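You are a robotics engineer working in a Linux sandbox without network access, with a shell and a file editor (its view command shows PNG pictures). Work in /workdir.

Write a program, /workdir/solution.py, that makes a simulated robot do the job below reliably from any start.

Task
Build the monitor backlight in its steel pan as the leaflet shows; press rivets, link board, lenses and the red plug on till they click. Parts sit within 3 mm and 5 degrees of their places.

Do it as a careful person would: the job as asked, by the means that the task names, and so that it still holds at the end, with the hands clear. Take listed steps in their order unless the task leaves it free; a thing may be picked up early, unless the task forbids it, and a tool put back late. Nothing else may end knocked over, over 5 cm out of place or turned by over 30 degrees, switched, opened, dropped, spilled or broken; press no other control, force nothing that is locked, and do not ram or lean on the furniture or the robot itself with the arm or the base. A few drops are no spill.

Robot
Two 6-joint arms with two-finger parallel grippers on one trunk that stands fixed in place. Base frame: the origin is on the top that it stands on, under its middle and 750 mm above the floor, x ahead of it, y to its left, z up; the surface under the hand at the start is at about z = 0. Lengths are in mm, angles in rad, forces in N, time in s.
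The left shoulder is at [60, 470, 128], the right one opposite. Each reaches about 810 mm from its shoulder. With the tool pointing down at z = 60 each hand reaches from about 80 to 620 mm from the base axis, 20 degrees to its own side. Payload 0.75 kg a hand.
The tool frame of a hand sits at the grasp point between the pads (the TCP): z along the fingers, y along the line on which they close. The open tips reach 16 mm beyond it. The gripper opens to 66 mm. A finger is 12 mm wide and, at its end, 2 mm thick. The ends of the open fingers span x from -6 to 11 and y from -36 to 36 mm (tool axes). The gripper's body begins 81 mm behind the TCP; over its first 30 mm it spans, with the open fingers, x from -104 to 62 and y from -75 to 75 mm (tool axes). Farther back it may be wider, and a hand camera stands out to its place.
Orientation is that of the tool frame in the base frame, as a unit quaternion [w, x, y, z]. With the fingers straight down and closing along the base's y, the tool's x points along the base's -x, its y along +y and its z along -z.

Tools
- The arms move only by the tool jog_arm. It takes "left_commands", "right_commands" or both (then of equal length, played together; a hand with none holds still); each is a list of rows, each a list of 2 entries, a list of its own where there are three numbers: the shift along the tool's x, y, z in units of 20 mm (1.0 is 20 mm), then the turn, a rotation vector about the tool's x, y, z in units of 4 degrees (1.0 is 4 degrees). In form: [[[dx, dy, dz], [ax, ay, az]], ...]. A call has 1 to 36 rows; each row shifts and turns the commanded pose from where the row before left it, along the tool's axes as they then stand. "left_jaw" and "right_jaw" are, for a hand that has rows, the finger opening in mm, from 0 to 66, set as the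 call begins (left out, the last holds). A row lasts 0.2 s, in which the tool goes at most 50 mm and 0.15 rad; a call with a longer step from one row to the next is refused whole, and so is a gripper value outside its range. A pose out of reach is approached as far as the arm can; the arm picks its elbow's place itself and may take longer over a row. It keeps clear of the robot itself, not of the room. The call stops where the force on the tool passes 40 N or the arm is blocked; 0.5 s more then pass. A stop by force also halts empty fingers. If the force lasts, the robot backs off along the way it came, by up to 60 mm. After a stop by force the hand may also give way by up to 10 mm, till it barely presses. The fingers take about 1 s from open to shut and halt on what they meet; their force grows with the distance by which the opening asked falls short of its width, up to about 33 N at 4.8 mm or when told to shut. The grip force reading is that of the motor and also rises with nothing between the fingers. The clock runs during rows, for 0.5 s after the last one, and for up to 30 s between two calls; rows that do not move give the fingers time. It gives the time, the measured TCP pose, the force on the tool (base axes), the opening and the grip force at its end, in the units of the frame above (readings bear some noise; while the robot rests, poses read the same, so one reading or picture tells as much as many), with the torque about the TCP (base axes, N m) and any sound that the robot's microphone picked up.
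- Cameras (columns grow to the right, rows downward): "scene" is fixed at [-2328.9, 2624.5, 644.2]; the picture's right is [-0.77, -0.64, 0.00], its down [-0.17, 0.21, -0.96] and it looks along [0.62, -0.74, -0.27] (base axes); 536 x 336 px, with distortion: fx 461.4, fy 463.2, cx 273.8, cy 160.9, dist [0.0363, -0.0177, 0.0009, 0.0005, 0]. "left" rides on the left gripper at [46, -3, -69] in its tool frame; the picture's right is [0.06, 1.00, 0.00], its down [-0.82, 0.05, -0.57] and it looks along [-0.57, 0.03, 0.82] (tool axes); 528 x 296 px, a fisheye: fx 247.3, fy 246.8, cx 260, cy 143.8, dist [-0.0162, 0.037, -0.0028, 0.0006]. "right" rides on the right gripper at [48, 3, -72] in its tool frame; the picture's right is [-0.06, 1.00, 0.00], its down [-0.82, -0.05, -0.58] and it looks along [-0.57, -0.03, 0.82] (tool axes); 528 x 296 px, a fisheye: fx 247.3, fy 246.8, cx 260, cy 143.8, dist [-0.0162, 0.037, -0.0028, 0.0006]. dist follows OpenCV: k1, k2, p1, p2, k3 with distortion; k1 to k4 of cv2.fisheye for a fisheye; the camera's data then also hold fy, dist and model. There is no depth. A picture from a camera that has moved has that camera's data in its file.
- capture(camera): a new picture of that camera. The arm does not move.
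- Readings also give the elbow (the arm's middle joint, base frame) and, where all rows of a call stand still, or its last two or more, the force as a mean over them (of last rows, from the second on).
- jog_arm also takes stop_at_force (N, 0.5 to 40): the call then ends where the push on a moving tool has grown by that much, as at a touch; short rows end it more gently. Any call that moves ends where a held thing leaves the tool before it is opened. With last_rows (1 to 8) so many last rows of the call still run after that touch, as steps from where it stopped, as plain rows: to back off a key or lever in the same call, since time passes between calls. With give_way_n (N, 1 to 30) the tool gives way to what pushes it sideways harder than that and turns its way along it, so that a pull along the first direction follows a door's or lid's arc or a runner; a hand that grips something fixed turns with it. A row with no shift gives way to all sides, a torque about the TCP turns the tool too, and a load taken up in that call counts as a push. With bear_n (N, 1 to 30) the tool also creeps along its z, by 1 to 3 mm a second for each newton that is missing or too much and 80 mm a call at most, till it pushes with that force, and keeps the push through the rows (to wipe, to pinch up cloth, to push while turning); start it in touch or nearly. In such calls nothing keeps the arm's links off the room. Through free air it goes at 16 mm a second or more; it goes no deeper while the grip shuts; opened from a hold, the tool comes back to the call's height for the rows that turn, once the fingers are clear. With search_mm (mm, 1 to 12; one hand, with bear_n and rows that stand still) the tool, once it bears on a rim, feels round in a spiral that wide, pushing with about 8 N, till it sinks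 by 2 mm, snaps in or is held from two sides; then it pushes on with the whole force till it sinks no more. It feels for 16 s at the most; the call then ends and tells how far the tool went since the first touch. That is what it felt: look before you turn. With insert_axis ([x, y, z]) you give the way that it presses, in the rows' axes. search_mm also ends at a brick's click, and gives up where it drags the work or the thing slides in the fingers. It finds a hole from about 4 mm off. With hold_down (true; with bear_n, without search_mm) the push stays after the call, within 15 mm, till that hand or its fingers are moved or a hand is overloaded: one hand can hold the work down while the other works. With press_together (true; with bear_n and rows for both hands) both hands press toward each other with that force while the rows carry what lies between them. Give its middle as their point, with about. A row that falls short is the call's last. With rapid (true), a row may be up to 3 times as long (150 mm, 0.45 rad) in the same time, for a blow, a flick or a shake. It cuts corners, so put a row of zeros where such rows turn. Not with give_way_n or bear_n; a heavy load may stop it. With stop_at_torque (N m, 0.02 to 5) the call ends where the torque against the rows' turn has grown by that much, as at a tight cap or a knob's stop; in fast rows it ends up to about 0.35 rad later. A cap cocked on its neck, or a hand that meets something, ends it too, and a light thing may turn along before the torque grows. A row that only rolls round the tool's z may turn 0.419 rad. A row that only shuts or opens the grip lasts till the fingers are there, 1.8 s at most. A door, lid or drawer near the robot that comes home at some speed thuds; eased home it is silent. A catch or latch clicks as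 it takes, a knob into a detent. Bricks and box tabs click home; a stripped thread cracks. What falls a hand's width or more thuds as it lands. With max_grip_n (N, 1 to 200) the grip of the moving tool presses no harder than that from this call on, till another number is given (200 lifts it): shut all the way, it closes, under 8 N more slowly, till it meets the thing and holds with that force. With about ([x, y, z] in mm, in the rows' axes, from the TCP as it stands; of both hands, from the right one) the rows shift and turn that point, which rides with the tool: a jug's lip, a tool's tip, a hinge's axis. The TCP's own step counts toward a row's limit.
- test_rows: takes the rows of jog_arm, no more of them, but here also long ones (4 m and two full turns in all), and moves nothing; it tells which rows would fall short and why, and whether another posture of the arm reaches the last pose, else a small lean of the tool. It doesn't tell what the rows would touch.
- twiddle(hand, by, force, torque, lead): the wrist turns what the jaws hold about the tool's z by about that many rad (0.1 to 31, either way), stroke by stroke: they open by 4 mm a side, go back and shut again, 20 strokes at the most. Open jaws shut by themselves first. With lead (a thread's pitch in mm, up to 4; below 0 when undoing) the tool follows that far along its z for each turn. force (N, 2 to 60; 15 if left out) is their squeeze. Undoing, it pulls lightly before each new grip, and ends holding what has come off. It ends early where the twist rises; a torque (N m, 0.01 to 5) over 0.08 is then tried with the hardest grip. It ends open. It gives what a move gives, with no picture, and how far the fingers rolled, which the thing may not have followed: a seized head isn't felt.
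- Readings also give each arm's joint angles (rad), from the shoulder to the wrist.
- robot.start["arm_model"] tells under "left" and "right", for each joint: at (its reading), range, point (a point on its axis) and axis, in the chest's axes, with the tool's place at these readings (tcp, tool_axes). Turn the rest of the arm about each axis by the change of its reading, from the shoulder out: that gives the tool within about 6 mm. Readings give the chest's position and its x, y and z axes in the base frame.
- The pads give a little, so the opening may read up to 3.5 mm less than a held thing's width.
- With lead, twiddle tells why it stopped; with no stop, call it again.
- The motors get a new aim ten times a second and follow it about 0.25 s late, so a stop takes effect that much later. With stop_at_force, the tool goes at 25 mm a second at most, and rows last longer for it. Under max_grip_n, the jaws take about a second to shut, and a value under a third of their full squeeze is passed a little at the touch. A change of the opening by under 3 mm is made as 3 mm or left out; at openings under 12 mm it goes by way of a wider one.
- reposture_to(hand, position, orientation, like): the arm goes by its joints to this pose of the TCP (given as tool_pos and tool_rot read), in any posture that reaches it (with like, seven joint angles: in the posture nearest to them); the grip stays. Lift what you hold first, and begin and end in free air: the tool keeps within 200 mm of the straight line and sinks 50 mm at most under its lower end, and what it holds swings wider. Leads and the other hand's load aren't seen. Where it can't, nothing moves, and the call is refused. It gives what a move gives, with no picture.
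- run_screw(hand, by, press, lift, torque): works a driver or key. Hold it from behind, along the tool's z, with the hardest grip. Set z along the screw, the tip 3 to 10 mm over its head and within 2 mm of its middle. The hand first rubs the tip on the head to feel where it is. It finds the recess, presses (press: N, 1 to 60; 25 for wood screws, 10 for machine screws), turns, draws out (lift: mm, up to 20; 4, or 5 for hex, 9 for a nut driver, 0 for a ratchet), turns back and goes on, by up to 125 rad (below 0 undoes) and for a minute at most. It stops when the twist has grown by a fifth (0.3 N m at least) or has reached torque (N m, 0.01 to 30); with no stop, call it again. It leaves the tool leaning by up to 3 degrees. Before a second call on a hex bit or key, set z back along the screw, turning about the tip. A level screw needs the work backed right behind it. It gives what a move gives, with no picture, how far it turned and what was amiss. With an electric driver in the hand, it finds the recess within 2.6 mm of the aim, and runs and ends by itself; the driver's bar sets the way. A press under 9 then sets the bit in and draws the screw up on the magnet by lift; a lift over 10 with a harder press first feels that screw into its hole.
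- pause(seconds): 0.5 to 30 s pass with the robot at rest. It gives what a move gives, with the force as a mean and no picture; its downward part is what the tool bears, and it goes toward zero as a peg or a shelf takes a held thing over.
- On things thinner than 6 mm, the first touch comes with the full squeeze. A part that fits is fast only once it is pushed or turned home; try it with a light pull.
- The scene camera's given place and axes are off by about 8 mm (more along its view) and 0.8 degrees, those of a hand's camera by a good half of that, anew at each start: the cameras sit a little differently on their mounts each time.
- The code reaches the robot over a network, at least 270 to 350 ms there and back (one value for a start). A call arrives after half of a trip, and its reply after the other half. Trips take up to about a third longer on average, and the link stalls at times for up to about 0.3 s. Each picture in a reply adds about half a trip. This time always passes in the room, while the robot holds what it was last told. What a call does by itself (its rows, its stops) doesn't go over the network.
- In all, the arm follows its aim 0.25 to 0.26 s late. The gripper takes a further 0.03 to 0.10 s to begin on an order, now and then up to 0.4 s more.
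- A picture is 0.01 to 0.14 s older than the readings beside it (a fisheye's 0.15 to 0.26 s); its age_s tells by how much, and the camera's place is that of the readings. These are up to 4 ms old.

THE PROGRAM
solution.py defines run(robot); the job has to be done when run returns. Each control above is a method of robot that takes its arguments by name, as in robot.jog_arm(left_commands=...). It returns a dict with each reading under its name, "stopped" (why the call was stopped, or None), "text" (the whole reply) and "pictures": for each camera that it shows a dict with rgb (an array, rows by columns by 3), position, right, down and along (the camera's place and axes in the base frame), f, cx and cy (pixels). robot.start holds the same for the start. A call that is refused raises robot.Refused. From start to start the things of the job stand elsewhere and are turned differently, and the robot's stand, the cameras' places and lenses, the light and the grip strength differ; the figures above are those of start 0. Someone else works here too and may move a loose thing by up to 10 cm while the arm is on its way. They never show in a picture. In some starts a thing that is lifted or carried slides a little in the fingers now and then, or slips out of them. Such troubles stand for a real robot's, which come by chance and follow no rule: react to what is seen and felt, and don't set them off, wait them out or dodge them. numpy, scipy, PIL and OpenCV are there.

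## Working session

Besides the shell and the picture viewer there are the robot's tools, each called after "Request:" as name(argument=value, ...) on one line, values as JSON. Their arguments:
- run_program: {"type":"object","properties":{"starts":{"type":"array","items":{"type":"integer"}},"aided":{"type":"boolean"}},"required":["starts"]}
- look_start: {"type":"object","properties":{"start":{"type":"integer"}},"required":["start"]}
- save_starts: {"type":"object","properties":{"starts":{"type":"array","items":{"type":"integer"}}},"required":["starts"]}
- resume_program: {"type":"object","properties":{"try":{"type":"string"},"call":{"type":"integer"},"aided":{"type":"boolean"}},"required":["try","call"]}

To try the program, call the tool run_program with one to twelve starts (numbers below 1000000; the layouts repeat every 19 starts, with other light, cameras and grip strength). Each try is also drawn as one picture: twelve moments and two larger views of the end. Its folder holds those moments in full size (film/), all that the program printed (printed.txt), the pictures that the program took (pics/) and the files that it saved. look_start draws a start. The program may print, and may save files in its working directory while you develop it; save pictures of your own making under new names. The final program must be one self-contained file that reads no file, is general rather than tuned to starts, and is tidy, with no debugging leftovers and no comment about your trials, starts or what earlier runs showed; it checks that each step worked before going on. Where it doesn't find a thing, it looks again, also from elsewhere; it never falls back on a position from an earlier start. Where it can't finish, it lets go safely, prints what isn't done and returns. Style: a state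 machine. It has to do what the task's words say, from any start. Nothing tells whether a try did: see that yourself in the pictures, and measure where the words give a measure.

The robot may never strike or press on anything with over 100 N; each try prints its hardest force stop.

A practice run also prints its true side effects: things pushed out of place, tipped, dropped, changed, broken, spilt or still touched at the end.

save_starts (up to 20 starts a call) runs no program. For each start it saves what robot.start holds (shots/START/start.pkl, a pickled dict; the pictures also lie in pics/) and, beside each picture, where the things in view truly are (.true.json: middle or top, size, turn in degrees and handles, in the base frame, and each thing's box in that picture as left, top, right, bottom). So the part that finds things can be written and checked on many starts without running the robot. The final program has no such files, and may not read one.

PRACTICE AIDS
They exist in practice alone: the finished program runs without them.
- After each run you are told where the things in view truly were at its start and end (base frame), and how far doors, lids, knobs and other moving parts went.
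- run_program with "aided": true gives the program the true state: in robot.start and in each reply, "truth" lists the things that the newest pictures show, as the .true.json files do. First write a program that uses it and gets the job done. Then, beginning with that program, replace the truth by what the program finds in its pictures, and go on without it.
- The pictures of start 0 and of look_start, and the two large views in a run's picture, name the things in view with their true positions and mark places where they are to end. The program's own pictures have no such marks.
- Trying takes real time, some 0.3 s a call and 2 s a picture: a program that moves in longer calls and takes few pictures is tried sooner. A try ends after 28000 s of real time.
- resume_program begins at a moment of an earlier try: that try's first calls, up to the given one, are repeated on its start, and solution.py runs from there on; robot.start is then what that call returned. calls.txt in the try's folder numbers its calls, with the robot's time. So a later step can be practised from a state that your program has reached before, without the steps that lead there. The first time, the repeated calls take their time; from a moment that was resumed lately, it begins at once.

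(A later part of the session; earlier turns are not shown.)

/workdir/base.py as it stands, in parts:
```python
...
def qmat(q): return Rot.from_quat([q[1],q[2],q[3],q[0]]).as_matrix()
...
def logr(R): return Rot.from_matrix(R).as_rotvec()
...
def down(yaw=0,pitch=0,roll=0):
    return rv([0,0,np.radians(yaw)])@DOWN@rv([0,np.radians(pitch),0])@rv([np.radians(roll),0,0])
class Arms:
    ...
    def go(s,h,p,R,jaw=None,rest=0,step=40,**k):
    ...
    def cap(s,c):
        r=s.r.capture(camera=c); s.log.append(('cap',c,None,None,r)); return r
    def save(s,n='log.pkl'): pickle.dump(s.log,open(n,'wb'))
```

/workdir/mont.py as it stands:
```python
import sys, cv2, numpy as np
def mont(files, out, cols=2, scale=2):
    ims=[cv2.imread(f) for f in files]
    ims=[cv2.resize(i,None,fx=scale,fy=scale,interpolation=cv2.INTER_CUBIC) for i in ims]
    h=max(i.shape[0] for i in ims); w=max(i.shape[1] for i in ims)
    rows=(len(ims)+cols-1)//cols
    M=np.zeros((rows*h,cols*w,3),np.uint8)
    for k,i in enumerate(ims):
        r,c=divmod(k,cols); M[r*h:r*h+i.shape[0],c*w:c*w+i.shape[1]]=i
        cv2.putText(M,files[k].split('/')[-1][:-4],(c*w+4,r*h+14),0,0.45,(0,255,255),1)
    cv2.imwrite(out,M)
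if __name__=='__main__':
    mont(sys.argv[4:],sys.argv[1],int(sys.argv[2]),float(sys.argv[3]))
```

View /workdir/v/a.png

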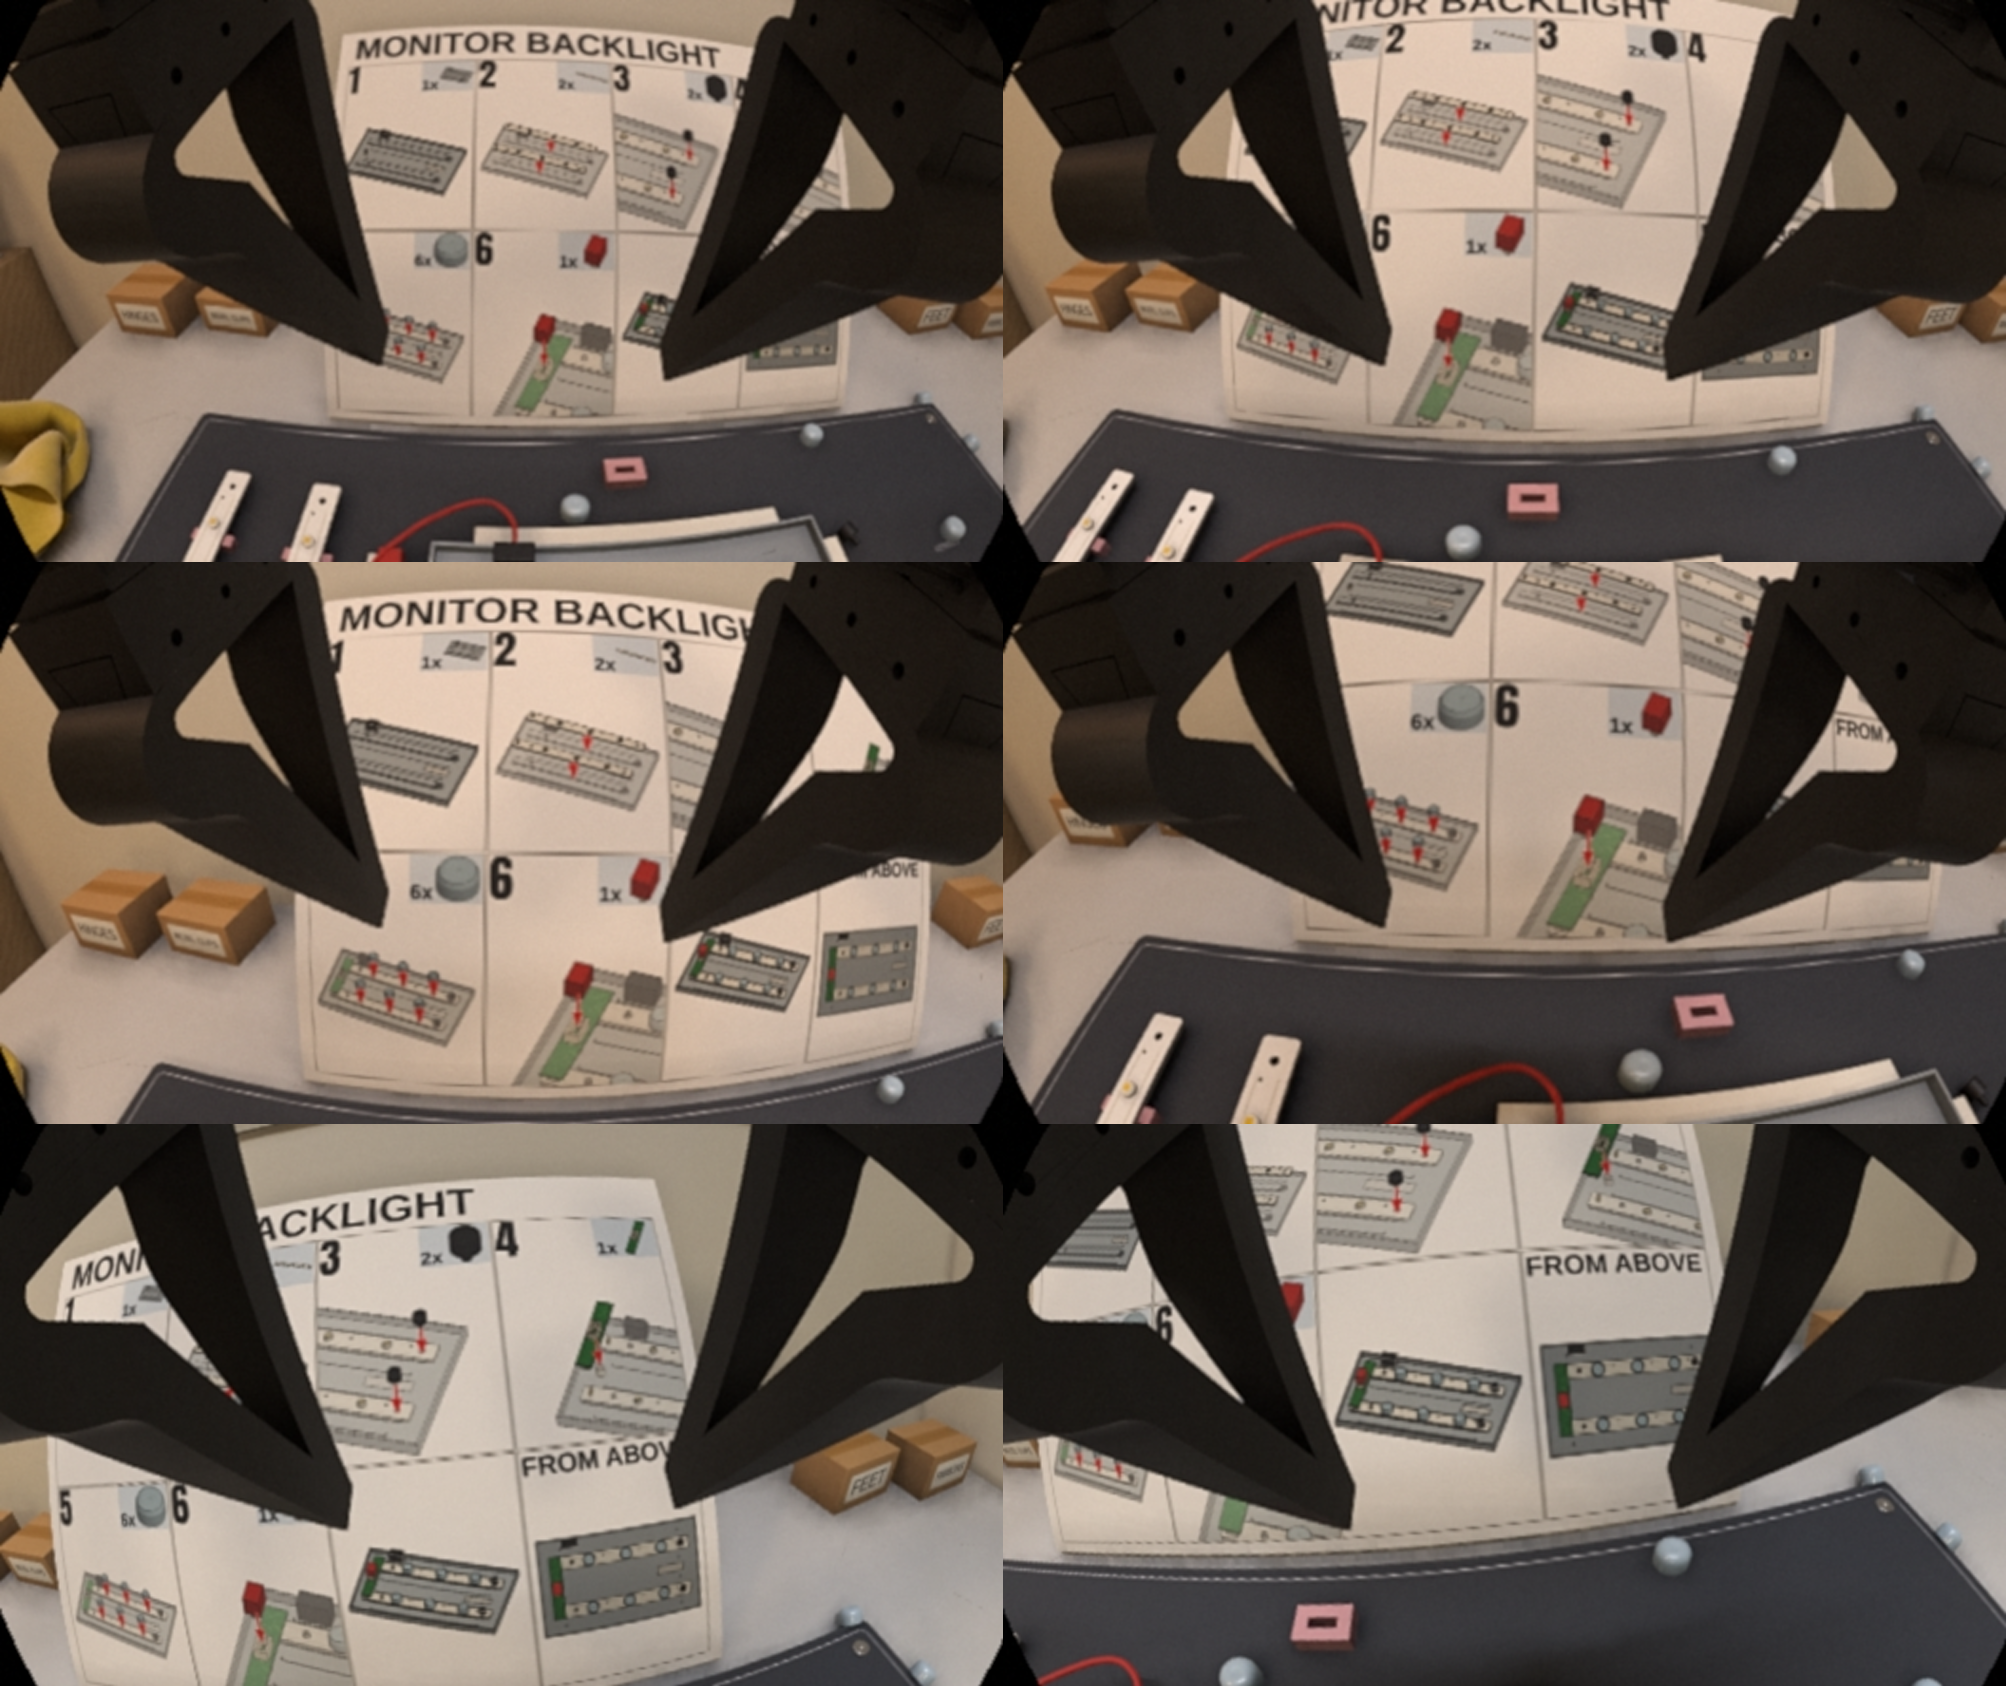

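```bash
cd /workdir; cat >> base.py <<'EOF'
SH={'left':np.array([60.,470,128]),'right':np.array([60.,-470,128])}
SG={'left':-1.,'right':1.}
def Rx(a): c,s=np.cos(a),np.sin(a); return np.array([[1,0,0],[0,c,-s],[0,s,c]])
def Ry(a): c,s=np.cos(a),np.sin(a); return np.array([[c,0,s],[0,1,0],[-s,0,c]])
def Rz(a): c,s=np.cos(a),np.sin(a); return np.array([[c,-s,0],[s,c,0],[0,0,1]])
TOOL=Ry(np.pi/2)
def fk(h,q):
    g=SG[h]
    R=Rz(g*q[0])@Ry(q[1]); p=SH[h]+R@[59.55,0,300]
    R=R@Ry(q[2]-np.pi/2); p=p+R@[300,0,0]
    R=R@Rx(g*q[3])@Ry(q[4])@Rx(g*q[5])
    return p+R@[199.7,0,0],R@TOOL
def q6(r,h): q=r[h+'_joint angles']; return np.array([q[0],q[1],q[3],q[4],q[5],q[6]])
EOF
python3 - <<'EOF'
exec(open('/workdir/base.py').read())
L=pickle.load(open('/workdir/runs/002_start0/log.pkl','rb'))
for k,h,p,R,r in L:
    if k=='jog':
        pp,RR=fk(h,q6(r,h)); print(h,(RR.T@(pp-r[h+'_tool_pos'])).round(1),np.degrees(logr(RR.T@qmat(r[h+'_tool_rot']))).round(2))
for s in range(19):
    d=pickle.load(open(f'/workdir/shots/{s}/start.pkl','rb'))
    o=[]
    for h in ('left','right'):
        P=d['pictures'][h]; R=qmat(d[h+'_tool_rot']); p=np.array(d[h+'_tool_pos'])
        pp,RR=fk(h,q6(d,h))
        o.append(f"{(R.T@(P['position']-p)).round(1)} {(R.T@P['along']).round(3)} {(R.T@P['right']).round(2)} f{P['f']:.0f} {P['cx']:.0f},{P['cy']:.0f} {np.abs(pp-p).max():.1f}")
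    print(s,*o,P['rgb'].shape,P['dist'],d['left_grip_width'])
EOF
```

```text
left [-0.1 -0.  -0.1] [-0.08 -0.01 -0.  ]
right [-0.2 -0.4  0. ] [ 0.01 -0.05 -0.09]
left [ 0.5 -0.6  0.5] [ 0.03 -0.07 -0.13]
left [ 0.7 -0.4  0.7] [-0.04 -0.04 -0.11]
left [-0.  -0.  -0.1] [-0.03  0.07  0.05]
left [0.3 0.2 0.1] [ 0.02 -0.02 -0.12]
left [ 0.2 -0.1  0.4] [ 0.05 -0.16  0.  ]
right [ 0.2  0.1 -0.2] [ 0.09 -0.07 -0.03]
right [-0.2  0.2  0.1] [ 0.05 -0.09  0.01]
right [0.5 0.3 0.1] [-0.    0.03  0.05]
0 [ 46.7  -3.1 -68.7] [-0.575  0.035  0.818] [ 0.06  1.   -0.  ] f247 260,144 0.1 [ 48.2   4.  -71.1] [-0.574 -0.036  0.818] [-0.06  1.    0.  ] f247 260,144 0.3 (296, 528, 3) [-0.0162  0.037  -0.0028  0.0006] 65.9
1 [ 48.1  -3.9 -71.5] [-0.574  0.035  0.818] [ 0.06  1.   -0.  ] f247 260,144 0.3 [ 49.    3.4 -71.7] [-0.573 -0.034  0.818] [-0.06  1.   -0.  ] f247 260,144 0.8 (296, 528, 3) [-0.0162  0.037  -0.0028  0.0006] 66.0
2 [ 46.6  -2.1 -71.5] [-0.574  0.033  0.818] [0.06 1.   0.  ] f247 260,144 0.3 [ 46.8   1.9 -71.5] [-0.574 -0.038  0.818] [-0.06  1.    0.  ] f247 260,144 0.5 (296, 528, 3) [-0.0162  0.037  -0.0028  0.0006] 66.0
3 [ 48.6  -3.3 -71.5] [-0.574  0.035  0.818] [ 0.06  1.   -0.  ] f247 260,144 0.2 [ 47.4   4.  -69.8] [-0.575 -0.034  0.817] [-0.06  1.   -0.  ] f247 260,144 0.4 (296, 528, 3) [-0.0162  0.037  -0.0028  0.0006] 66.0
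4 [ 47.6  -2.2 -71.6] [-0.573  0.035  0.819] [ 0.06  1.   -0.  ] f247 260,144 0.3 [ 46.5   3.2 -71.4] [-0.574 -0.036  0.818] [-0.06  1.    0.  ] f247 260,144 0.5 (296, 528, 3) [-0.0162  0.037  -0.0028  0.0006] 66.0
5 [ 47.6  -3.8 -71.7] [-0.575  0.034  0.818] [0.06 1.   0.  ] f247 260,144 0.4 [ 48.9   2.9 -71.6] [-0.575 -0.034  0.817] [-0.06  1.    0.  ] f247 260,144 0.3 (296, 528, 3) [-0.0162  0.037  -0.0028  0.0006] 65.9
6 [ 48.3  -2.2 -71.4] [-0.574  0.035  0.818] [0.06 1.   0.  ] f247 260,144 0.3 [ 46.9   4.1 -71.4] [-0.573 -0.034  0.819] [-0.06  1.    0.  ] f247 260,144 0.6 (296, 528, 3) [-0.0162  0.037  -0.0028  0.0006] 65.9
7 [ 46.4  -3.4 -71.5] [-0.574  0.033  0.818] [0.06 1.   0.  ] f247 260,144 0.3 [ 47.8   1.8 -71.6] [-0.574 -0.034  0.818] [-0.06  1.   -0.  ] f247 260,144 0.7 (296, 528, 3) [-0.0162  0.037  -0.0028  0.0006] 66.1
8 [ 47.5  -3.7 -71.5] [-0.573  0.033  0.819] [0.06 1.   0.  ] f247 260,144 0.4 [ 48.6   2.7 -71.8] [-0.573 -0.036  0.819] [-0.06  1.    0.  ] f247 260,144 0.3 (296, 528, 3) [-0.0162  0.037  -0.0028  0.0006] 66.1
9 [ 48.3  -2.2 -71.4] [-0.575  0.034  0.817] [0.06 1.   0.  ] f247 260,144 0.4 [ 47.4   4.4 -71.7] [-0.575 -0.035  0.817] [-0.06  1.   -0.  ] f247 260,144 0.2 (296, 528, 3) [-0.0162  0.037  -0.0028  0.0006] 65.9
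10 [ 48.1  -3.2 -71.7] [-0.574  0.033  0.818] [0.06 1.   0.  ] f247 260,144 0.5 [ 48.1   3.8 -71.7] [-0.573 -0.036  0.819] [-0.06  1.    0.  ] f247 260,144 0.3 (296, 528, 3) [-0.0162  0.037  -0.0028  0.0006] 66.0
11 [ 48.7  -3.4 -71.7] [-0.574  0.035  0.818] [ 0.06  1.   -0.  ] f247 260,144 0.3 [ 48.3   4.4 -71.2] [-0.575 -0.034  0.818] [-0.06  1.   -0.  ] f247 260,144 0.4 (296, 528, 3) [-0.0162  0.037  -0.0028  0.0006] 66.0
12 [ 46.2  -2.7 -71.5] [-0.574  0.033  0.818] [0.06 1.   0.  ] f247 260,144 0.8 [ 47.3   1.5 -70.9] [-0.574 -0.035  0.818] [-0.06  1.   -0.  ] f247 260,144 0.5 (296, 528, 3) [-0.0162  0.037  -0.0028  0.0006] 66.1
13 [ 46.9  -2.2 -71.7] [-0.575  0.034  0.817] [ 0.06  1.   -0.  ] f247 260,144 0.4 [ 46.7   1.9 -71.7] [-0.575 -0.036  0.817] [-0.06  1.    0.  ] f247 260,144 0.4 (296, 528, 3) [-0.0162  0.037  -0.0028  0.0006] 66.0
14 [ 46.4  -2.4 -71.5] [-0.574  0.033  0.818] [0.06 1.   0.  ] f247 260,144 0.2 [ 46.9   1.6 -71.6] [-0.574 -0.037  0.818] [-0.06  1.    0.  ] f247 260,144 0.2 (296, 528, 3) [-0.0162  0.037  -0.0028  0.0006] 65.9
15 [ 48.1  -3.4 -71.4] [-0.576  0.036  0.816] [ 0.06  1.   -0.  ] f247 260,144 0.6 [ 48.5   3.9 -71.8] [-0.576 -0.033  0.817] [-0.06  1.   -0.  ] f247 260,144 0.2 (296, 528, 3) [-0.0162  0.037  -0.0028  0.0006] 66.0
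16 [ 47.3  -2.  -71.5] [-0.574  0.036  0.818] [ 0.06  1.   -0.  ] f247 260,144 0.5 [ 46.5   2.4 -71.5] [-0.573 -0.034  0.819] [-0.06  1.    0.  ] f247 260,144 0.6 (296, 528, 3) [-0.0162  0.037  -0.0028  0.0006] 66.1
17 [ 48.5  -3.4 -71.4] [-0.575  0.034  0.818] [ 0.06  1.   -0.  ] f247 260,144 0.2 [ 48.1   3.4 -71.3] [-0.574 -0.035  0.818] [-0.06  1.    0.  ] f247 260,144 0.5 (296, 528, 3) [-0.0162  0.037  -0.0028  0.0006] 65.9
18 [ 48.6  -2.4 -71.5] [-0.572  0.033  0.819] [0.06 1.   0.  ] f247 260,144 0.3 [ 47.9   4.1 -71.4] [-0.573 -0.034  0.819] [-0.06  1.   -0.  ] f247 260,144 0.4 (296, 528, 3) [-0.0162  0.037  -0.0028  0.0006] 66.1
```

```bash
cd /workdir; cat base.py > solution.py; cat >> solution.py <<'EOF'
def run(robot):
    A=Arms(robot); t0=time.time()
    def view(h,tgt,yaw,pitch,z=48,ang=12):
        R=down(yaw,pitch); c=R@[47,0,-71]
        d=R@[-np.sin(np.radians(35-ang)),0,np.cos(np.radians(35-ang))]
        cam=np.array(tgt)-d*((z+c[2]-tgt[2])/-d[2])
        A.go(h,cam-c,R,rest=1); t=time.time(); A.cap(h); print('cap',time.time()-t)
    A.go('right',[289,-300,300],down(0))
    view('left',[378,-5,10],0,25,150,10)
    view('left',[378,60,10],0,25,90,10)
    view('left',[378,90,10],0,10,55)
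    view('left',[345,70,10],0,-20,55)
    view('left',[378,90,10],-90,-20,55)
    view('left',[378,90,10],-90,15,55)
    view('left',[378,0,10],-90,15,120)
    view('left',[430,135,10],-60,0,65)
    view('left',[378,210,20],-90,25,120)
    view('left',[310,180,20],-90,-25,50)
    view('left',[378,180,20],-90,-25,50)
    view('left',[450,180,20],-90,-25,50)
    view('left',[310,180,20],0,20,50)
    view('left',[430,180,20],0,20,50)
    A.go('left',[330,250,200],down(0))
    view('right',[378,-5,10],0,25,150,10)
    view('right',[378,-70,10],0,25,90,10)
    view('right',[345,-90,10],0,10,50)
    view('right',[378,-90,10],90,-25,50)
    view('right',[378,-90,10],90,15,50)
    view('right',[428,-146,13],90,0,45)
    view('right',[428,-146,13],0,0,45)
    view('right',[358,-240,13],0,-25,50)
    view('right',[296,-285,13],0,15,50)
    view('right',[296,-285,13],90,-25,50)
    view('right',[411,-237,13],0,-25,45)
    print(time.time()-t0); t0=time.time()
    A.go('right',[378,-60,80],down(45))
    for d in ([1,0,0],[-1,0,0],[0,1,0],[0,-1,0],[0,0,1],[0,0,-1]):
        for i in range(8):
            A.go('right',A.cmd['right'][0]+np.array(d)*1.5,down(45))
    print(time.time()-t0)
    print(robot.pause(seconds=2)['text'])
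    A.save()
EOF
```

```text
(no output)
```

Request:
run_program(starts=[0])

```text
start 0: the program ran to its end; ended at 128 s after 102 calls; force stops 0; side effects: none; picture: runs/003_start0/film.png
truly, at the start (base frame, mm): white light bar middle [378.0, 180.0, 19.0], turned 0.0 degrees; white light bar middle [378.0, 245.0, 19.0], turned 0.0 degrees; round lens middle [474.0, 29.0, 12.0], turned 139.0 degrees; round lens middle [411.0, -237.0, 12.0], turned 120.0 degrees; round lens middle [395.0, -331.0, 9.0], turned 1.0 degrees; black push rivet middle [428.0, -146.0, 13.0], turned -64.0 degrees; round lens middle [518.0, -159.0, 12.0], turned 158.0 degrees; round lens middle [481.0, -331.0, 9.0], turned 111.0 degrees; round lens middle [544.0, -315.0, 9.0], turned 24.0 degrees; black push rivet middle [358.0, -255.0, 17.0], turned -90.0 degrees; green link board middle [296.0, -285.0, 15.0], turned 90.0 degrees; red power plug middle [430.0, 135.0, 13.0], turned -62.0 degrees; red power lead middle [438.0, 109.0, 29.0]; steel backlight pan middle [378.0, -5.0, 17.0], turned -90.0 degrees; black kit board middle [378.0, -5.0, 8.0], turned -90.0 degrees; leaflet middle [646.0, -5.0, 133.0], turned -90.0 degrees
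truly, at the end (base frame, mm): white light bar middle [378.0, 180.0, 19.0], turned 0.0 degrees; white light bar middle [378.0, 245.0, 19.0], turned 0.0 degrees; round lens middle [474.0, 29.0, 12.0], turned 139.0 degrees; round lens middle [411.0, -237.0, 12.0], turned 120.0 degrees; round lens middle [395.0, -331.0, 9.0], turned 1.0 degrees; black push rivet middle [428.0, -146.0, 13.0], turned -64.0 degrees; round lens middle [518.0, -159.0, 12.0], turned 158.0 degrees; round lens middle [481.0, -331.0, 9.0], turned 111.0 degrees; round lens middle [544.0, -315.0, 9.0], turned 24.0 degrees; black push rivet middle [358.0, -255.0, 17.0], turned -90.0 degrees; green link board middle [296.0, -285.0, 15.0], turned 90.0 degrees; red power plug middle [430.0, 135.0, 13.0], turned -62.0 degrees; steel backlight pan middle [378.0, -5.0, 17.0], turned -90.0 degrees; black kit board middle [378.0, -5.0, 8.0], turned -90.0 degrees; red power lead middle [438.0, 109.0, 29.0]; yellow cloth middle [404.0, 422.0, 22.0], its own corners [[294.0, 391.0, 1.0], [417.0, 385.0, 1.0], [448.0, 503.0, 1.0], [375.0, 368.0, 22.0]], 18% lying open
truly, parts that move: spares box lid turns from 90 (shut) to 0 (open) degrees: -0 at the start, -0 to -0 on the way, -0 at the end; spares box lid flap turns from 90 (shut) to 0 (open) degrees: 0 at the start, 0 to 0 on the way, 0 at the end; spares box back wall turns from 90 (shut) to 0 (open) degrees: -0 at the start, -0 to -0 on the way, -0 at the end
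ght cmd [378. -60.  89.] err [-17.1 -59.   16.9] [-0.95 -3.99  0.07] F [1.1, 1.3, -2.1] q [0.89, 0.38, 0.0, 1.457, -0.068, 1.274, 0.122] None [] 114.3
right cmd [378.  -60.   90.5] err [-16.8 -58.9  17.5] [-0.95 -3.99  0.07] F [-0.8, 1.8, -2.0] q [0.89, 0.38, 0.0, 1.452, -0.068, 1.281, 0.12] None [] 115.3
right cmd [378. -60.  92.] err [-17.1 -59.2  16.6] [-0.95 -3.99  0.07] F [0.2, 0.6, -3.8] q [0.89, 0.379, 0.0, 1.452, -0.068, 1.283, 0.12] None [] 116.3
right cmd [378.  -60.   90.5] err [-16.8 -59.   18.5] [-0.95 -3.99  0.07] F [2.3, 2.5, -1.8] q [0.89, 0.379, 0.0, 1.45, -0.068, 1.283, 0.12] None [] 117.3
right cmd [378. -60.  89.] err [-16.4 -58.5  20.3] [-0.91 -4.1   0.07] F [1.5, 3.3, -2.6] q [0.89, 0.379, 0.0, 1.45, -0.068, 1.279, 0.12] None [] 118.3
right cmd [378.  -60.   87.5] err [-15.8 -57.7  22. ] [-0.71 -4.27  0.07] F [1.2, 2.8, -0.8] q [0.89, 0.377, 0.0, 1.45, -0.068, 1.276, 0.12] None [] 119.3
right cmd [378. -60.  86.] err [-15.1 -57.   23.7] [-0.37 -4.5   0.07] F [2.6, 4.7, 0.0] q [0.888, 0.377, 0.0, 1.45, -0.068, 1.271, 0.12] None [] 120.4
right cmd [378.  -60.   84.5] err [-14.9 -56.9  25.2] [-0.22 -4.56  0.07] F [1.9, 3.7, 0.3] q [0.888, 0.377, 0.0, 1.45, -0.068, 1.269, 0.12] None [] 121.4
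right cmd [378. -60.  83.] err [-14.2 -56.1  26.2] [ 0.02 -4.83  0.07] F [2.6, 2.8, 0.7] q [0.888, 0.377, 0.0, 1.452, -0.068, 1.262, 0.12] None [] 122.4
right cmd [378.  -60.   81.5] err [-14.1 -56.   27.4] [ 0.02 -4.83  0.07] F [2.4, 2.4, 1.0] q [0.888, 0.377, 0.0, 1.454, -0.068, 1.258, 0.12] None [] 123.5
right cmd [378. -60.  80.] err [-14.6 -56.6  26.8] [ 0.08 -4.68  0.07] F [2.4, 3.0, 0.7] q [0.888, 0.377, 0.0, 1.461, -0.068, 1.251, 0.12] None [] 124.5
48.35893416404724
clock: 127.4
left_tool_pos: [293.9, 301.5, 218.2]
left_tool_rot: [0.104, 0.004, 0.995, 0.0]
left_wrist_force: [0.9, -0.3, -0.2]
left_mean force: [0.27, -0.02, -0.03]
left_torque: [-0.03, -0.02, -0.03]
left_grip_width: 65.9
left_gripper_force: 0.1
left_joint angles: [0.717, -0.339, 0.0, 1.967, -0.138, 1.36, 0.726]
left_elbow: [27.0, 499.0, 431.0]
right_tool_pos: [363.4, -117.0, 106.6]
right_tool_rot: [0.038, -0.383, 0.923, -0.016]
right_wrist_force: [1.6, 3.2, 0.4]
right_mean force: [2.04, 3.01, 0.88]
right_torque: [-0.02, 0.01, -0.05]
right_grip_width: 65.9
right_gripper_force: 0.0
right_joint angles: [0.888, 0.377, 0.0, 1.463, -0.068, 1.251, 0.12]
right_elbow: [165.0, -341.0, 385.2]
chest position: [0.0, 0.0, 128.0]
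chest axes: [[1.0, 0.0, 0.0], [0.0, 1.0, 0.0], [0.0, 0.0, 1.0]]
```

```bash
cd /workdir; cut -c1-190 runs/003_start0/printed.txt | head -75
```

```text
right cmd [ 289. -300.  300.] err [ 1.4  2.1 -1.8] [ 0.    0.34 -0.23] F [2.5, 3.2, 2.5] q [0.639, -0.211, 0.0, 1.567, 0.003, 1.791, 0.642] None [] 1.3
left cmd [390.6  -5.  150. ] err [-27.7  48.5  32.5] [  0.57 -12.48  -0.6 ] F [-4.0, 5.2, -1.3] q [0.892, 0.901, 0.0, 0.295, 0.187, 2.086, 0.963] None [] 2.9
cap 1.4980647563934326
left cmd [390.6  60.   90. ] err [-13.6  48.1  27.9] [  1.01 -11.33  -0.22] F [6.1, -7.1, 1.0] q [0.787, 0.595, 0.0, 1.079, 0.157, 1.649, 0.784] None [] 5.1
cap 1.6663482189178467
left cmd [383.5  90.   55. ] err [-5.3 51.4 28. ] [  0.66 -11.49  -0.4 ] F [6.1, -4.5, 0.2] q [0.813, 0.401, 0.0, 1.501, -0.028, 1.23, 0.817] None [] 7.3
cap 1.2641680240631104
left cmd [324.3  70.   55. ] err [-2.2 51.3 17. ] [  1.   -11.94  -0.41] F [3.0, -6.0, -2.0] q [1.152, 0.251, 0.0, 1.89, -0.679, 0.89, 1.552] None [] 9.8
cap 1.2230055332183838
left cmd [378.  110.7  55. ] err [-9.3 51.8 32.3] [  0.19 -11.96  -0.53] F [-4.8, 1.3, -0.2] q [0.726, 0.134, 0.0, 1.944, 0.201, 0.691, -1.023] None [] 13.9
cap 1.666599988937378
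left cmd [378.   80.6  55. ] err [-5.7 53.4 32.6] [  0.28 -11.82  -0.41] F [-3.9, 5.8, -0.2] q [0.96, 0.471, 0.0, 1.412, -0.326, 1.377, -0.508] None [] 16.4
cap 1.6536974906921387
left cmd [ 3.78e+02 -2.00e-01  1.20e+02] err [-18.5  53.3  30.5] [  0.45 -12.22   0.11] F [-5.8, 9.9, -1.8] q [1.068, 0.691, 0.0, 0.82, -0.318, 1.765, -0.515] None [] 18.5
cap 1.6931238174438477
left cmd [426.8 140.6  65. ] err [-10.4  48.1  37.6] [  0.69 -11.66  -0.6 ] F [5.1, -5.3, -0.7] q [0.731, 0.288, 0.0, 1.627, -0.162, 1.089, -0.264] None [] 20.9
cap 2.332037925720215
left cmd [378. 191. 120.] err [-18.   48.5  27.2] [  0.22 -11.94   0.18] F [4.0, -4.3, 0.1] q [0.876, 0.218, 0.0, 1.637, -0.428, 1.524, -0.572] None [] 23.6
cap 1.681298017501831
left cmd [310.  190.1  50. ] err [-3.3 48.2 18.9] [  0.21 -11.92  -0.52] F [2.2, -2.9, 0.0] q [0.613, -0.124, 0.0, 2.367, 0.483, 0.534, -1.388] None [] 26.5
cap 1.641927719116211
left cmd [378.  190.1  50. ] err [-8.7 49.5 31.9] [  0.03 -11.84  -0.12] F [-4.8, 1.9, 0.6] q [0.492, 0.005, 0.0, 2.162, 0.492, 0.646, -1.477] None [] 28.4
cap 1.2143194675445557
left cmd [450.  190.1  50. ] err [-10.5  48.6  48.5] [ -0.05 -11.76  -0.14] F [-6.2, 1.5, 0.2] q [0.403, 0.162, 0.0, 1.89, 0.464, 0.785, -1.496] None [] 30.2
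cap 1.2548930644989014
left cmd [324. 180.  50.] err [-3.7 53.7 22.6] [  0.47 -12.32  -0.66] F [-3.7, 4.3, 0.0] q [0.693, 0.169, 0.0, 1.899, 0.086, 1.185, 0.646] None [] 34.5
cap 1.5411648750305176
left cmd [444. 180.  50.] err [-8.8 51.5 44.7] [  0.41 -11.85  -0.31] F [-6.1, 3.3, -0.4] q [0.536, 0.436, 0.0, 1.41, 0.068, 1.421, 0.518] None [] 36.6
cap 1.2556493282318115
left cmd [330. 250. 200.] err [-32.9  50.   19. ] [ -0.11 -11.93  -0.57] F [2.4, -1.3, 2.3] q [0.712, -0.33, 0.0, 1.957, -0.136, 1.356, 0.721] None [] 39.0
right cmd [390.6  -5.  150. ] err [-16.  -60.9  29.5] [ 0.04 -4.96 -0.36] F [-2.9, -3.6, 0.4] q [0.812, 0.939, 0.0, 0.257, 0.307, 2.168, 0.962] None [] 41.9
cap 1.574023962020874
right cmd [390.6 -70.   90. ] err [-15.8 -55.9  19.2] [-0.61 -4.02 -0.1 ] F [7.2, 7.4, 0.7] q [0.73, 0.614, 0.0, 1.101, 0.239, 1.707, 0.733] None [] 44.1
cap 1.2670233249664307
right cmd [351.7 -90.   50. ] err [ -9.1 -58.3  19.9] [-0.35 -4.38 -0.08] F [4.9, 5.1, -1.4] q [0.819, 0.377, 0.0, 1.592, 0.072, 1.246, 0.794] None [] 46.2
cap 1.3163580894470215
right cmd [ 378.  -111.2   50. ] err [-12.9 -55.6  24. ] [-0.33 -4.34  0.12] F [4.1, 3.8, -0.6] q [0.646, 0.173, 0.0, 1.955, 0.449, 0.74, -1.236] None [] 50.2
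cap 1.6956191062927246
right cmd [378.  -79.9  50. ] err [-10.8 -59.1  28.1] [ 0.04 -4.64 -0.45] F [-3.1, -5.2, -0.2] q [0.92, 0.499, 0.0, 1.386, -0.223, 1.426, -0.583] None [] 52.9
cap 1.2545340061187744
right cmd [ 428.  -142.7   45. ] err [-11.9 -58.3  27.6] [-0.49 -4.05 -0.24] F [4.2, 4.8, -1.0] q [0.67, 0.354, 0.0, 1.618, -0.058, 1.121, -0.873] None [] 55.0
cap 1.3794727325439453
right cmd [ 431.3 -146.    45. ] err [-13.9 -57.2  26.9] [-0.23 -4.01  0.69] F [-0.5, 0.3, -1.8] q [0.661, 0.353, 0.0, 1.621, -0.051, 1.117, 0.67] None [] 59.0
cap 1.2256031036376953
right cmd [ 340.1 -240.    50. ] err [ -8.5 -58.3  24.3] [ 0.21 -4.66 -0.42] F [4.4, 2.7, -1.0] q [0.782, -0.169, 0.0, 2.409, -0.642, 0.62, 1.265] None [] 61.3
cap 1.6199657917022705
right cmd [ 306.5 -285.    50. ] err [-14.  -56.   22.9] [ 0.45 -4.79 -0.06] F [-3.4, -1.4, -0.1] q [0.443, -0.052, 0.0, 2.19, 0.093, 1.162, 0.398] None [] 64.0
cap 1.2874908447265625
right cmd [ 296.  -302.9   50. ] err [-10.4 -55.1  23.8] [ 0.67 -5.5   0.11] F [1.3, 0.0, 2.4] q [0.12, -0.297, 0.0, 2.508, 0.583, 0.867, -1.845] None [] 68.1
cap 1.4824612140655518
right cmd [ 398.7 -237.    45. ] err [-12.3 -61.3  29.2] [ 0.27 -4.8  -0.17] F [-2.8, -3.1, 0.8] q [0.646, -0.044, 0.0, 2.269, -0.586, 0.565, 1.094] None [] 72.2
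cap 1.179032325744629
94.73434734344482
right cmd [378. -60.  80.] err [-12.6 -60.5  26.3] [-0.13 -4.77 -0.55] F [-2.4, -4.1, -0.6] q [0.881, 0.374, 0.0, 1.468, -0.072, 1.251, 0.124] None [] 75.0
right cmd [379.5 -60.   80. ] err [-14.3 -60.1  26.4] [-0.13 -4.77 -0.18] F [-3.2, -4.5, -0.5] q [0.881, 0.374, 0.0, 1.466, -0.07, 1.251, 0.119] None [] 76.0
right cmd [381. -60.  80.] err [-15.  -59.3  27.6] [ 0.02 -4.83 -0.18] F [-4.5, -4.7, 0.3] q [0.881, 0.375, 0.0, 1.461, -0.07, 1.253, 0.119] None [] 77.0
right cmd [382.5 -60.   80. ] err [-16.  -58.4  28.3] [ 0.02 -4.83  0.07] F [-4.0, -5.3, -1.0] q [0.881, 0.377, 0.0, 1.456, -0.068, 1.257, 0.113] None [] 78.0
right cmd [384. -60.  80.] err [-16.8 -58.   27.9] [ 0.02 -4.83  0.07] F [-4.6, -4.7, -1.1] q [0.881, 0.38, 0.0, 1.452, -0.068, 1.257, 0.112] None [] 79.1
right cmd [385.5 -60.   80. ] err [-17.1 -57.7  28.5] [ 0.02 -4.83  0.22] F [-4.9, -5.3, -0.1] q [0.88, 0.382, 0.0, 1.445, -0.068, 1.26, 0.11] None [] 80.1
right cmd [387. -60.  80.] err [-17.5 -57.4  29. ] [ 0.02 -4.83  0.07] F [-4.7, -4.3, -0.8] q [0.878, 0.386, 0.0, 1.44, -0.068, 1.264, 0.108] None [] 81.2
right cmd [388.5 -60.   80. ] err [-16.4 -58.3  28.5] [ 0.02 -4.83  0.07] F [-3.9, -5.3, -0.6] q [0.873, 0.389, 0.0, 1.435, -0.068, 1.264, 0.103] None [] 82.2
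right cmd [390. -60.  80.] err [-16.7 -58.6  29. ] [ 0.02 -4.83  0.07] F [-4.7, -5.7, -1.8] q [0.871, 0.391, 0.0, 1.431, -0.068, 1.267, 0.099] None [] 83.3
right cmd [388.5 -60.   80. ] err [-14.8 -58.4  29.3] [ 0.02 -4.83  0.07] F [-1.8, -1.4, 0.0] q [0.869, 0.393, 0.0, 1.429, -0.068, 1.267, 0.099] None [] 84.3
right cmd [387. -60.  80.] err [-13.2 -58.2  29.2] [ 0.06 -4.94  0.07] F [-0.4, 0.4, 0.0] q [0.869, 0.393, 0.0, 1.429, -0.068, 1.265, 0.099] None [] 85.4
right cmd [385.5 -60.   80. ] err [-11.7 -58.2  28.7] [ 0.06 -4.94  0.07] F [2.6, 2.6, 1.0] q [0.869, 0.393, 0.0, 1.431, -0.068, 1.264, 0.099] None [] 86.4
right cmd [384. -60.  80.] err [-10.8 -58.5  27.8] [ 0.02 -4.83 -0.03] F [2.2, 2.3, 0.9] q [0.869, 0.393, 0.0, 1.435, -0.068, 1.262, 0.103] None [] 87.4
right cmd [382.5 -60.   80. ] err [-10.  -59.5  25.3] [-0.18 -4.66 -0.18] F [3.7, 3.2, 0.9] q [0.871, 0.393, 0.0, 1.442, -0.068, 1.258, 0.106] None [] 88.4
right cmd [381. -60.  80.] err [-10.2 -59.6  23.6] [-0.26 -4.45 -0.18] F [4.3, 4.2, 0.9] q [0.873, 0.391, 0.0, 1.449, -0.068, 1.255, 0.108] None [] 89.4
right cmd [379.5 -60.   80. ] err [-11.  -59.1  22.5] [-0.41 -4.39 -0.18] F [5.1, 5.5, 0.8] q [0.876, 0.391, 0.0, 1.454, -0.068, 1.255, 0.113] None [] 90.4
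right cmd [378. -60.  80.] err [-10.2 -58.7  22.1] [-0.41 -4.39 -0.08] F [5.5, 5.1, -0.8] q [0.88, 0.391, 0.0, 1.456, -0.068, 1.255, 0.115] None [] 91.5
right cmd [378.  -58.5  80. ] err [-12.1 -59.4  22. ] [-0.41 -4.39 -0.08] F [3.1, 2.5, -0.8] q [0.883, 0.391, 0.0, 1.456, -0.068, 1.255, 0.119] None [] 92.5
right cmd [378. -57.  80.] err [-12.5 -60.6  22.1] [-0.41 -4.39 -0.18] F [1.0, 0.2, -0.8] q [0.883, 0.391, 0.0, 1.456, -0.068, 1.255, 0.119] None [] 93.6
right cmd [378.  -55.5  80. ] err [-12.4 -61.9  22.1] [-0.41 -4.39 -0.18] F [0.0, -0.6, -0.9] q [0.885, 0.389, 0.0, 1.456, -0.068, 1.255, 0.12] None [] 94.6
right cmd [378. -54.  80.] err [-13.  -62.1  23.6] [-0.37 -4.5  -0.03] F [-2.0, -3.1, -1.6] q [0.887, 0.389, 0.0, 1.45, -0.068, 1.258, 0.122] None [] 95.6
right cmd [378.  -52.5  80. ] err [-12.7 -61.3  26.8] [-0.18 -4.67 -0.03] F [-2.6, -4.6, -1.1] q [0.89, 0.389, 0.0, 1.442, -0.068, 1.262, 0.124] None [] 96.7
```

```bash
cd /workdir; python3 - <<'EOF'
exec(open('/workdir/base.py').read())
L=pickle.load(open('/workdir/runs/003_start0/log.pkl','rb'))
print(L[1][4]['text'][-900:]); print([k for k in L[1][4] if not k.startswith(('left_','right_'))])
EOF
python3 mont.py v/a.png 2 1.9 $(ls runs/003_start0/pics/*left.png | sed -n '3,8p'); python3 mont.py v/b.png 2 1.9 $(ls runs/003_start0/pics/*left.png | sed -n '9,14p');
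```

```text
clock: 2.9
left_tool_pos: [362.9, 43.5, 182.5]
left_tool_rot: [-0.109, 0.004, 0.994, 0.006]
left_wrist_force: [-4.0, 5.2, -1.3]
left_torque: [-0.03, -0.05, -0.04]
left_grip_width: 65.9
left_gripper_force: 0.1
left_joint angles: [0.892, 0.901, 0.0, 0.295, 0.187, 2.086, 0.963]
left_elbow: [231.0, 258.1, 268.1]
left hand out of reach, approached as far as the arm can: row 3 (row 3: the arm is stretched; short by 32.0 mm and 0.105 rad)
right_tool_pos: [290.0, -298.3, 297.7]
right_tool_rot: [-0.003, 0.001, 1.0, 0.0]
right_wrist_force: [2.5, 1.8, 2.1]
right_torque: [0.01, 0.06, -0.05]
right_grip_width: 65.9
right_gripper_force: 0.1
right_joint angles: [0.639, -0.213, 0.0, 1.571, 0.003, 1.789, 0.642]
right_elbow: [55.8, -473.0, 433.8]
left joints allow a turn about the tool's z of: [4.014, -2.094]
chest position: [0.0, 0.0, 128.0]
chest axes: [[1.0, 0.0, 0.0], [0.0, 1.0, 0.0], [0.0, 0.0, 1.0]]
['stopped', 'text', 'clock', 'left hand out of reach, approached as far as the arm can', "left joints allow a turn about the tool's z of", 'chest position', 'chest axes', 'pictures']
```

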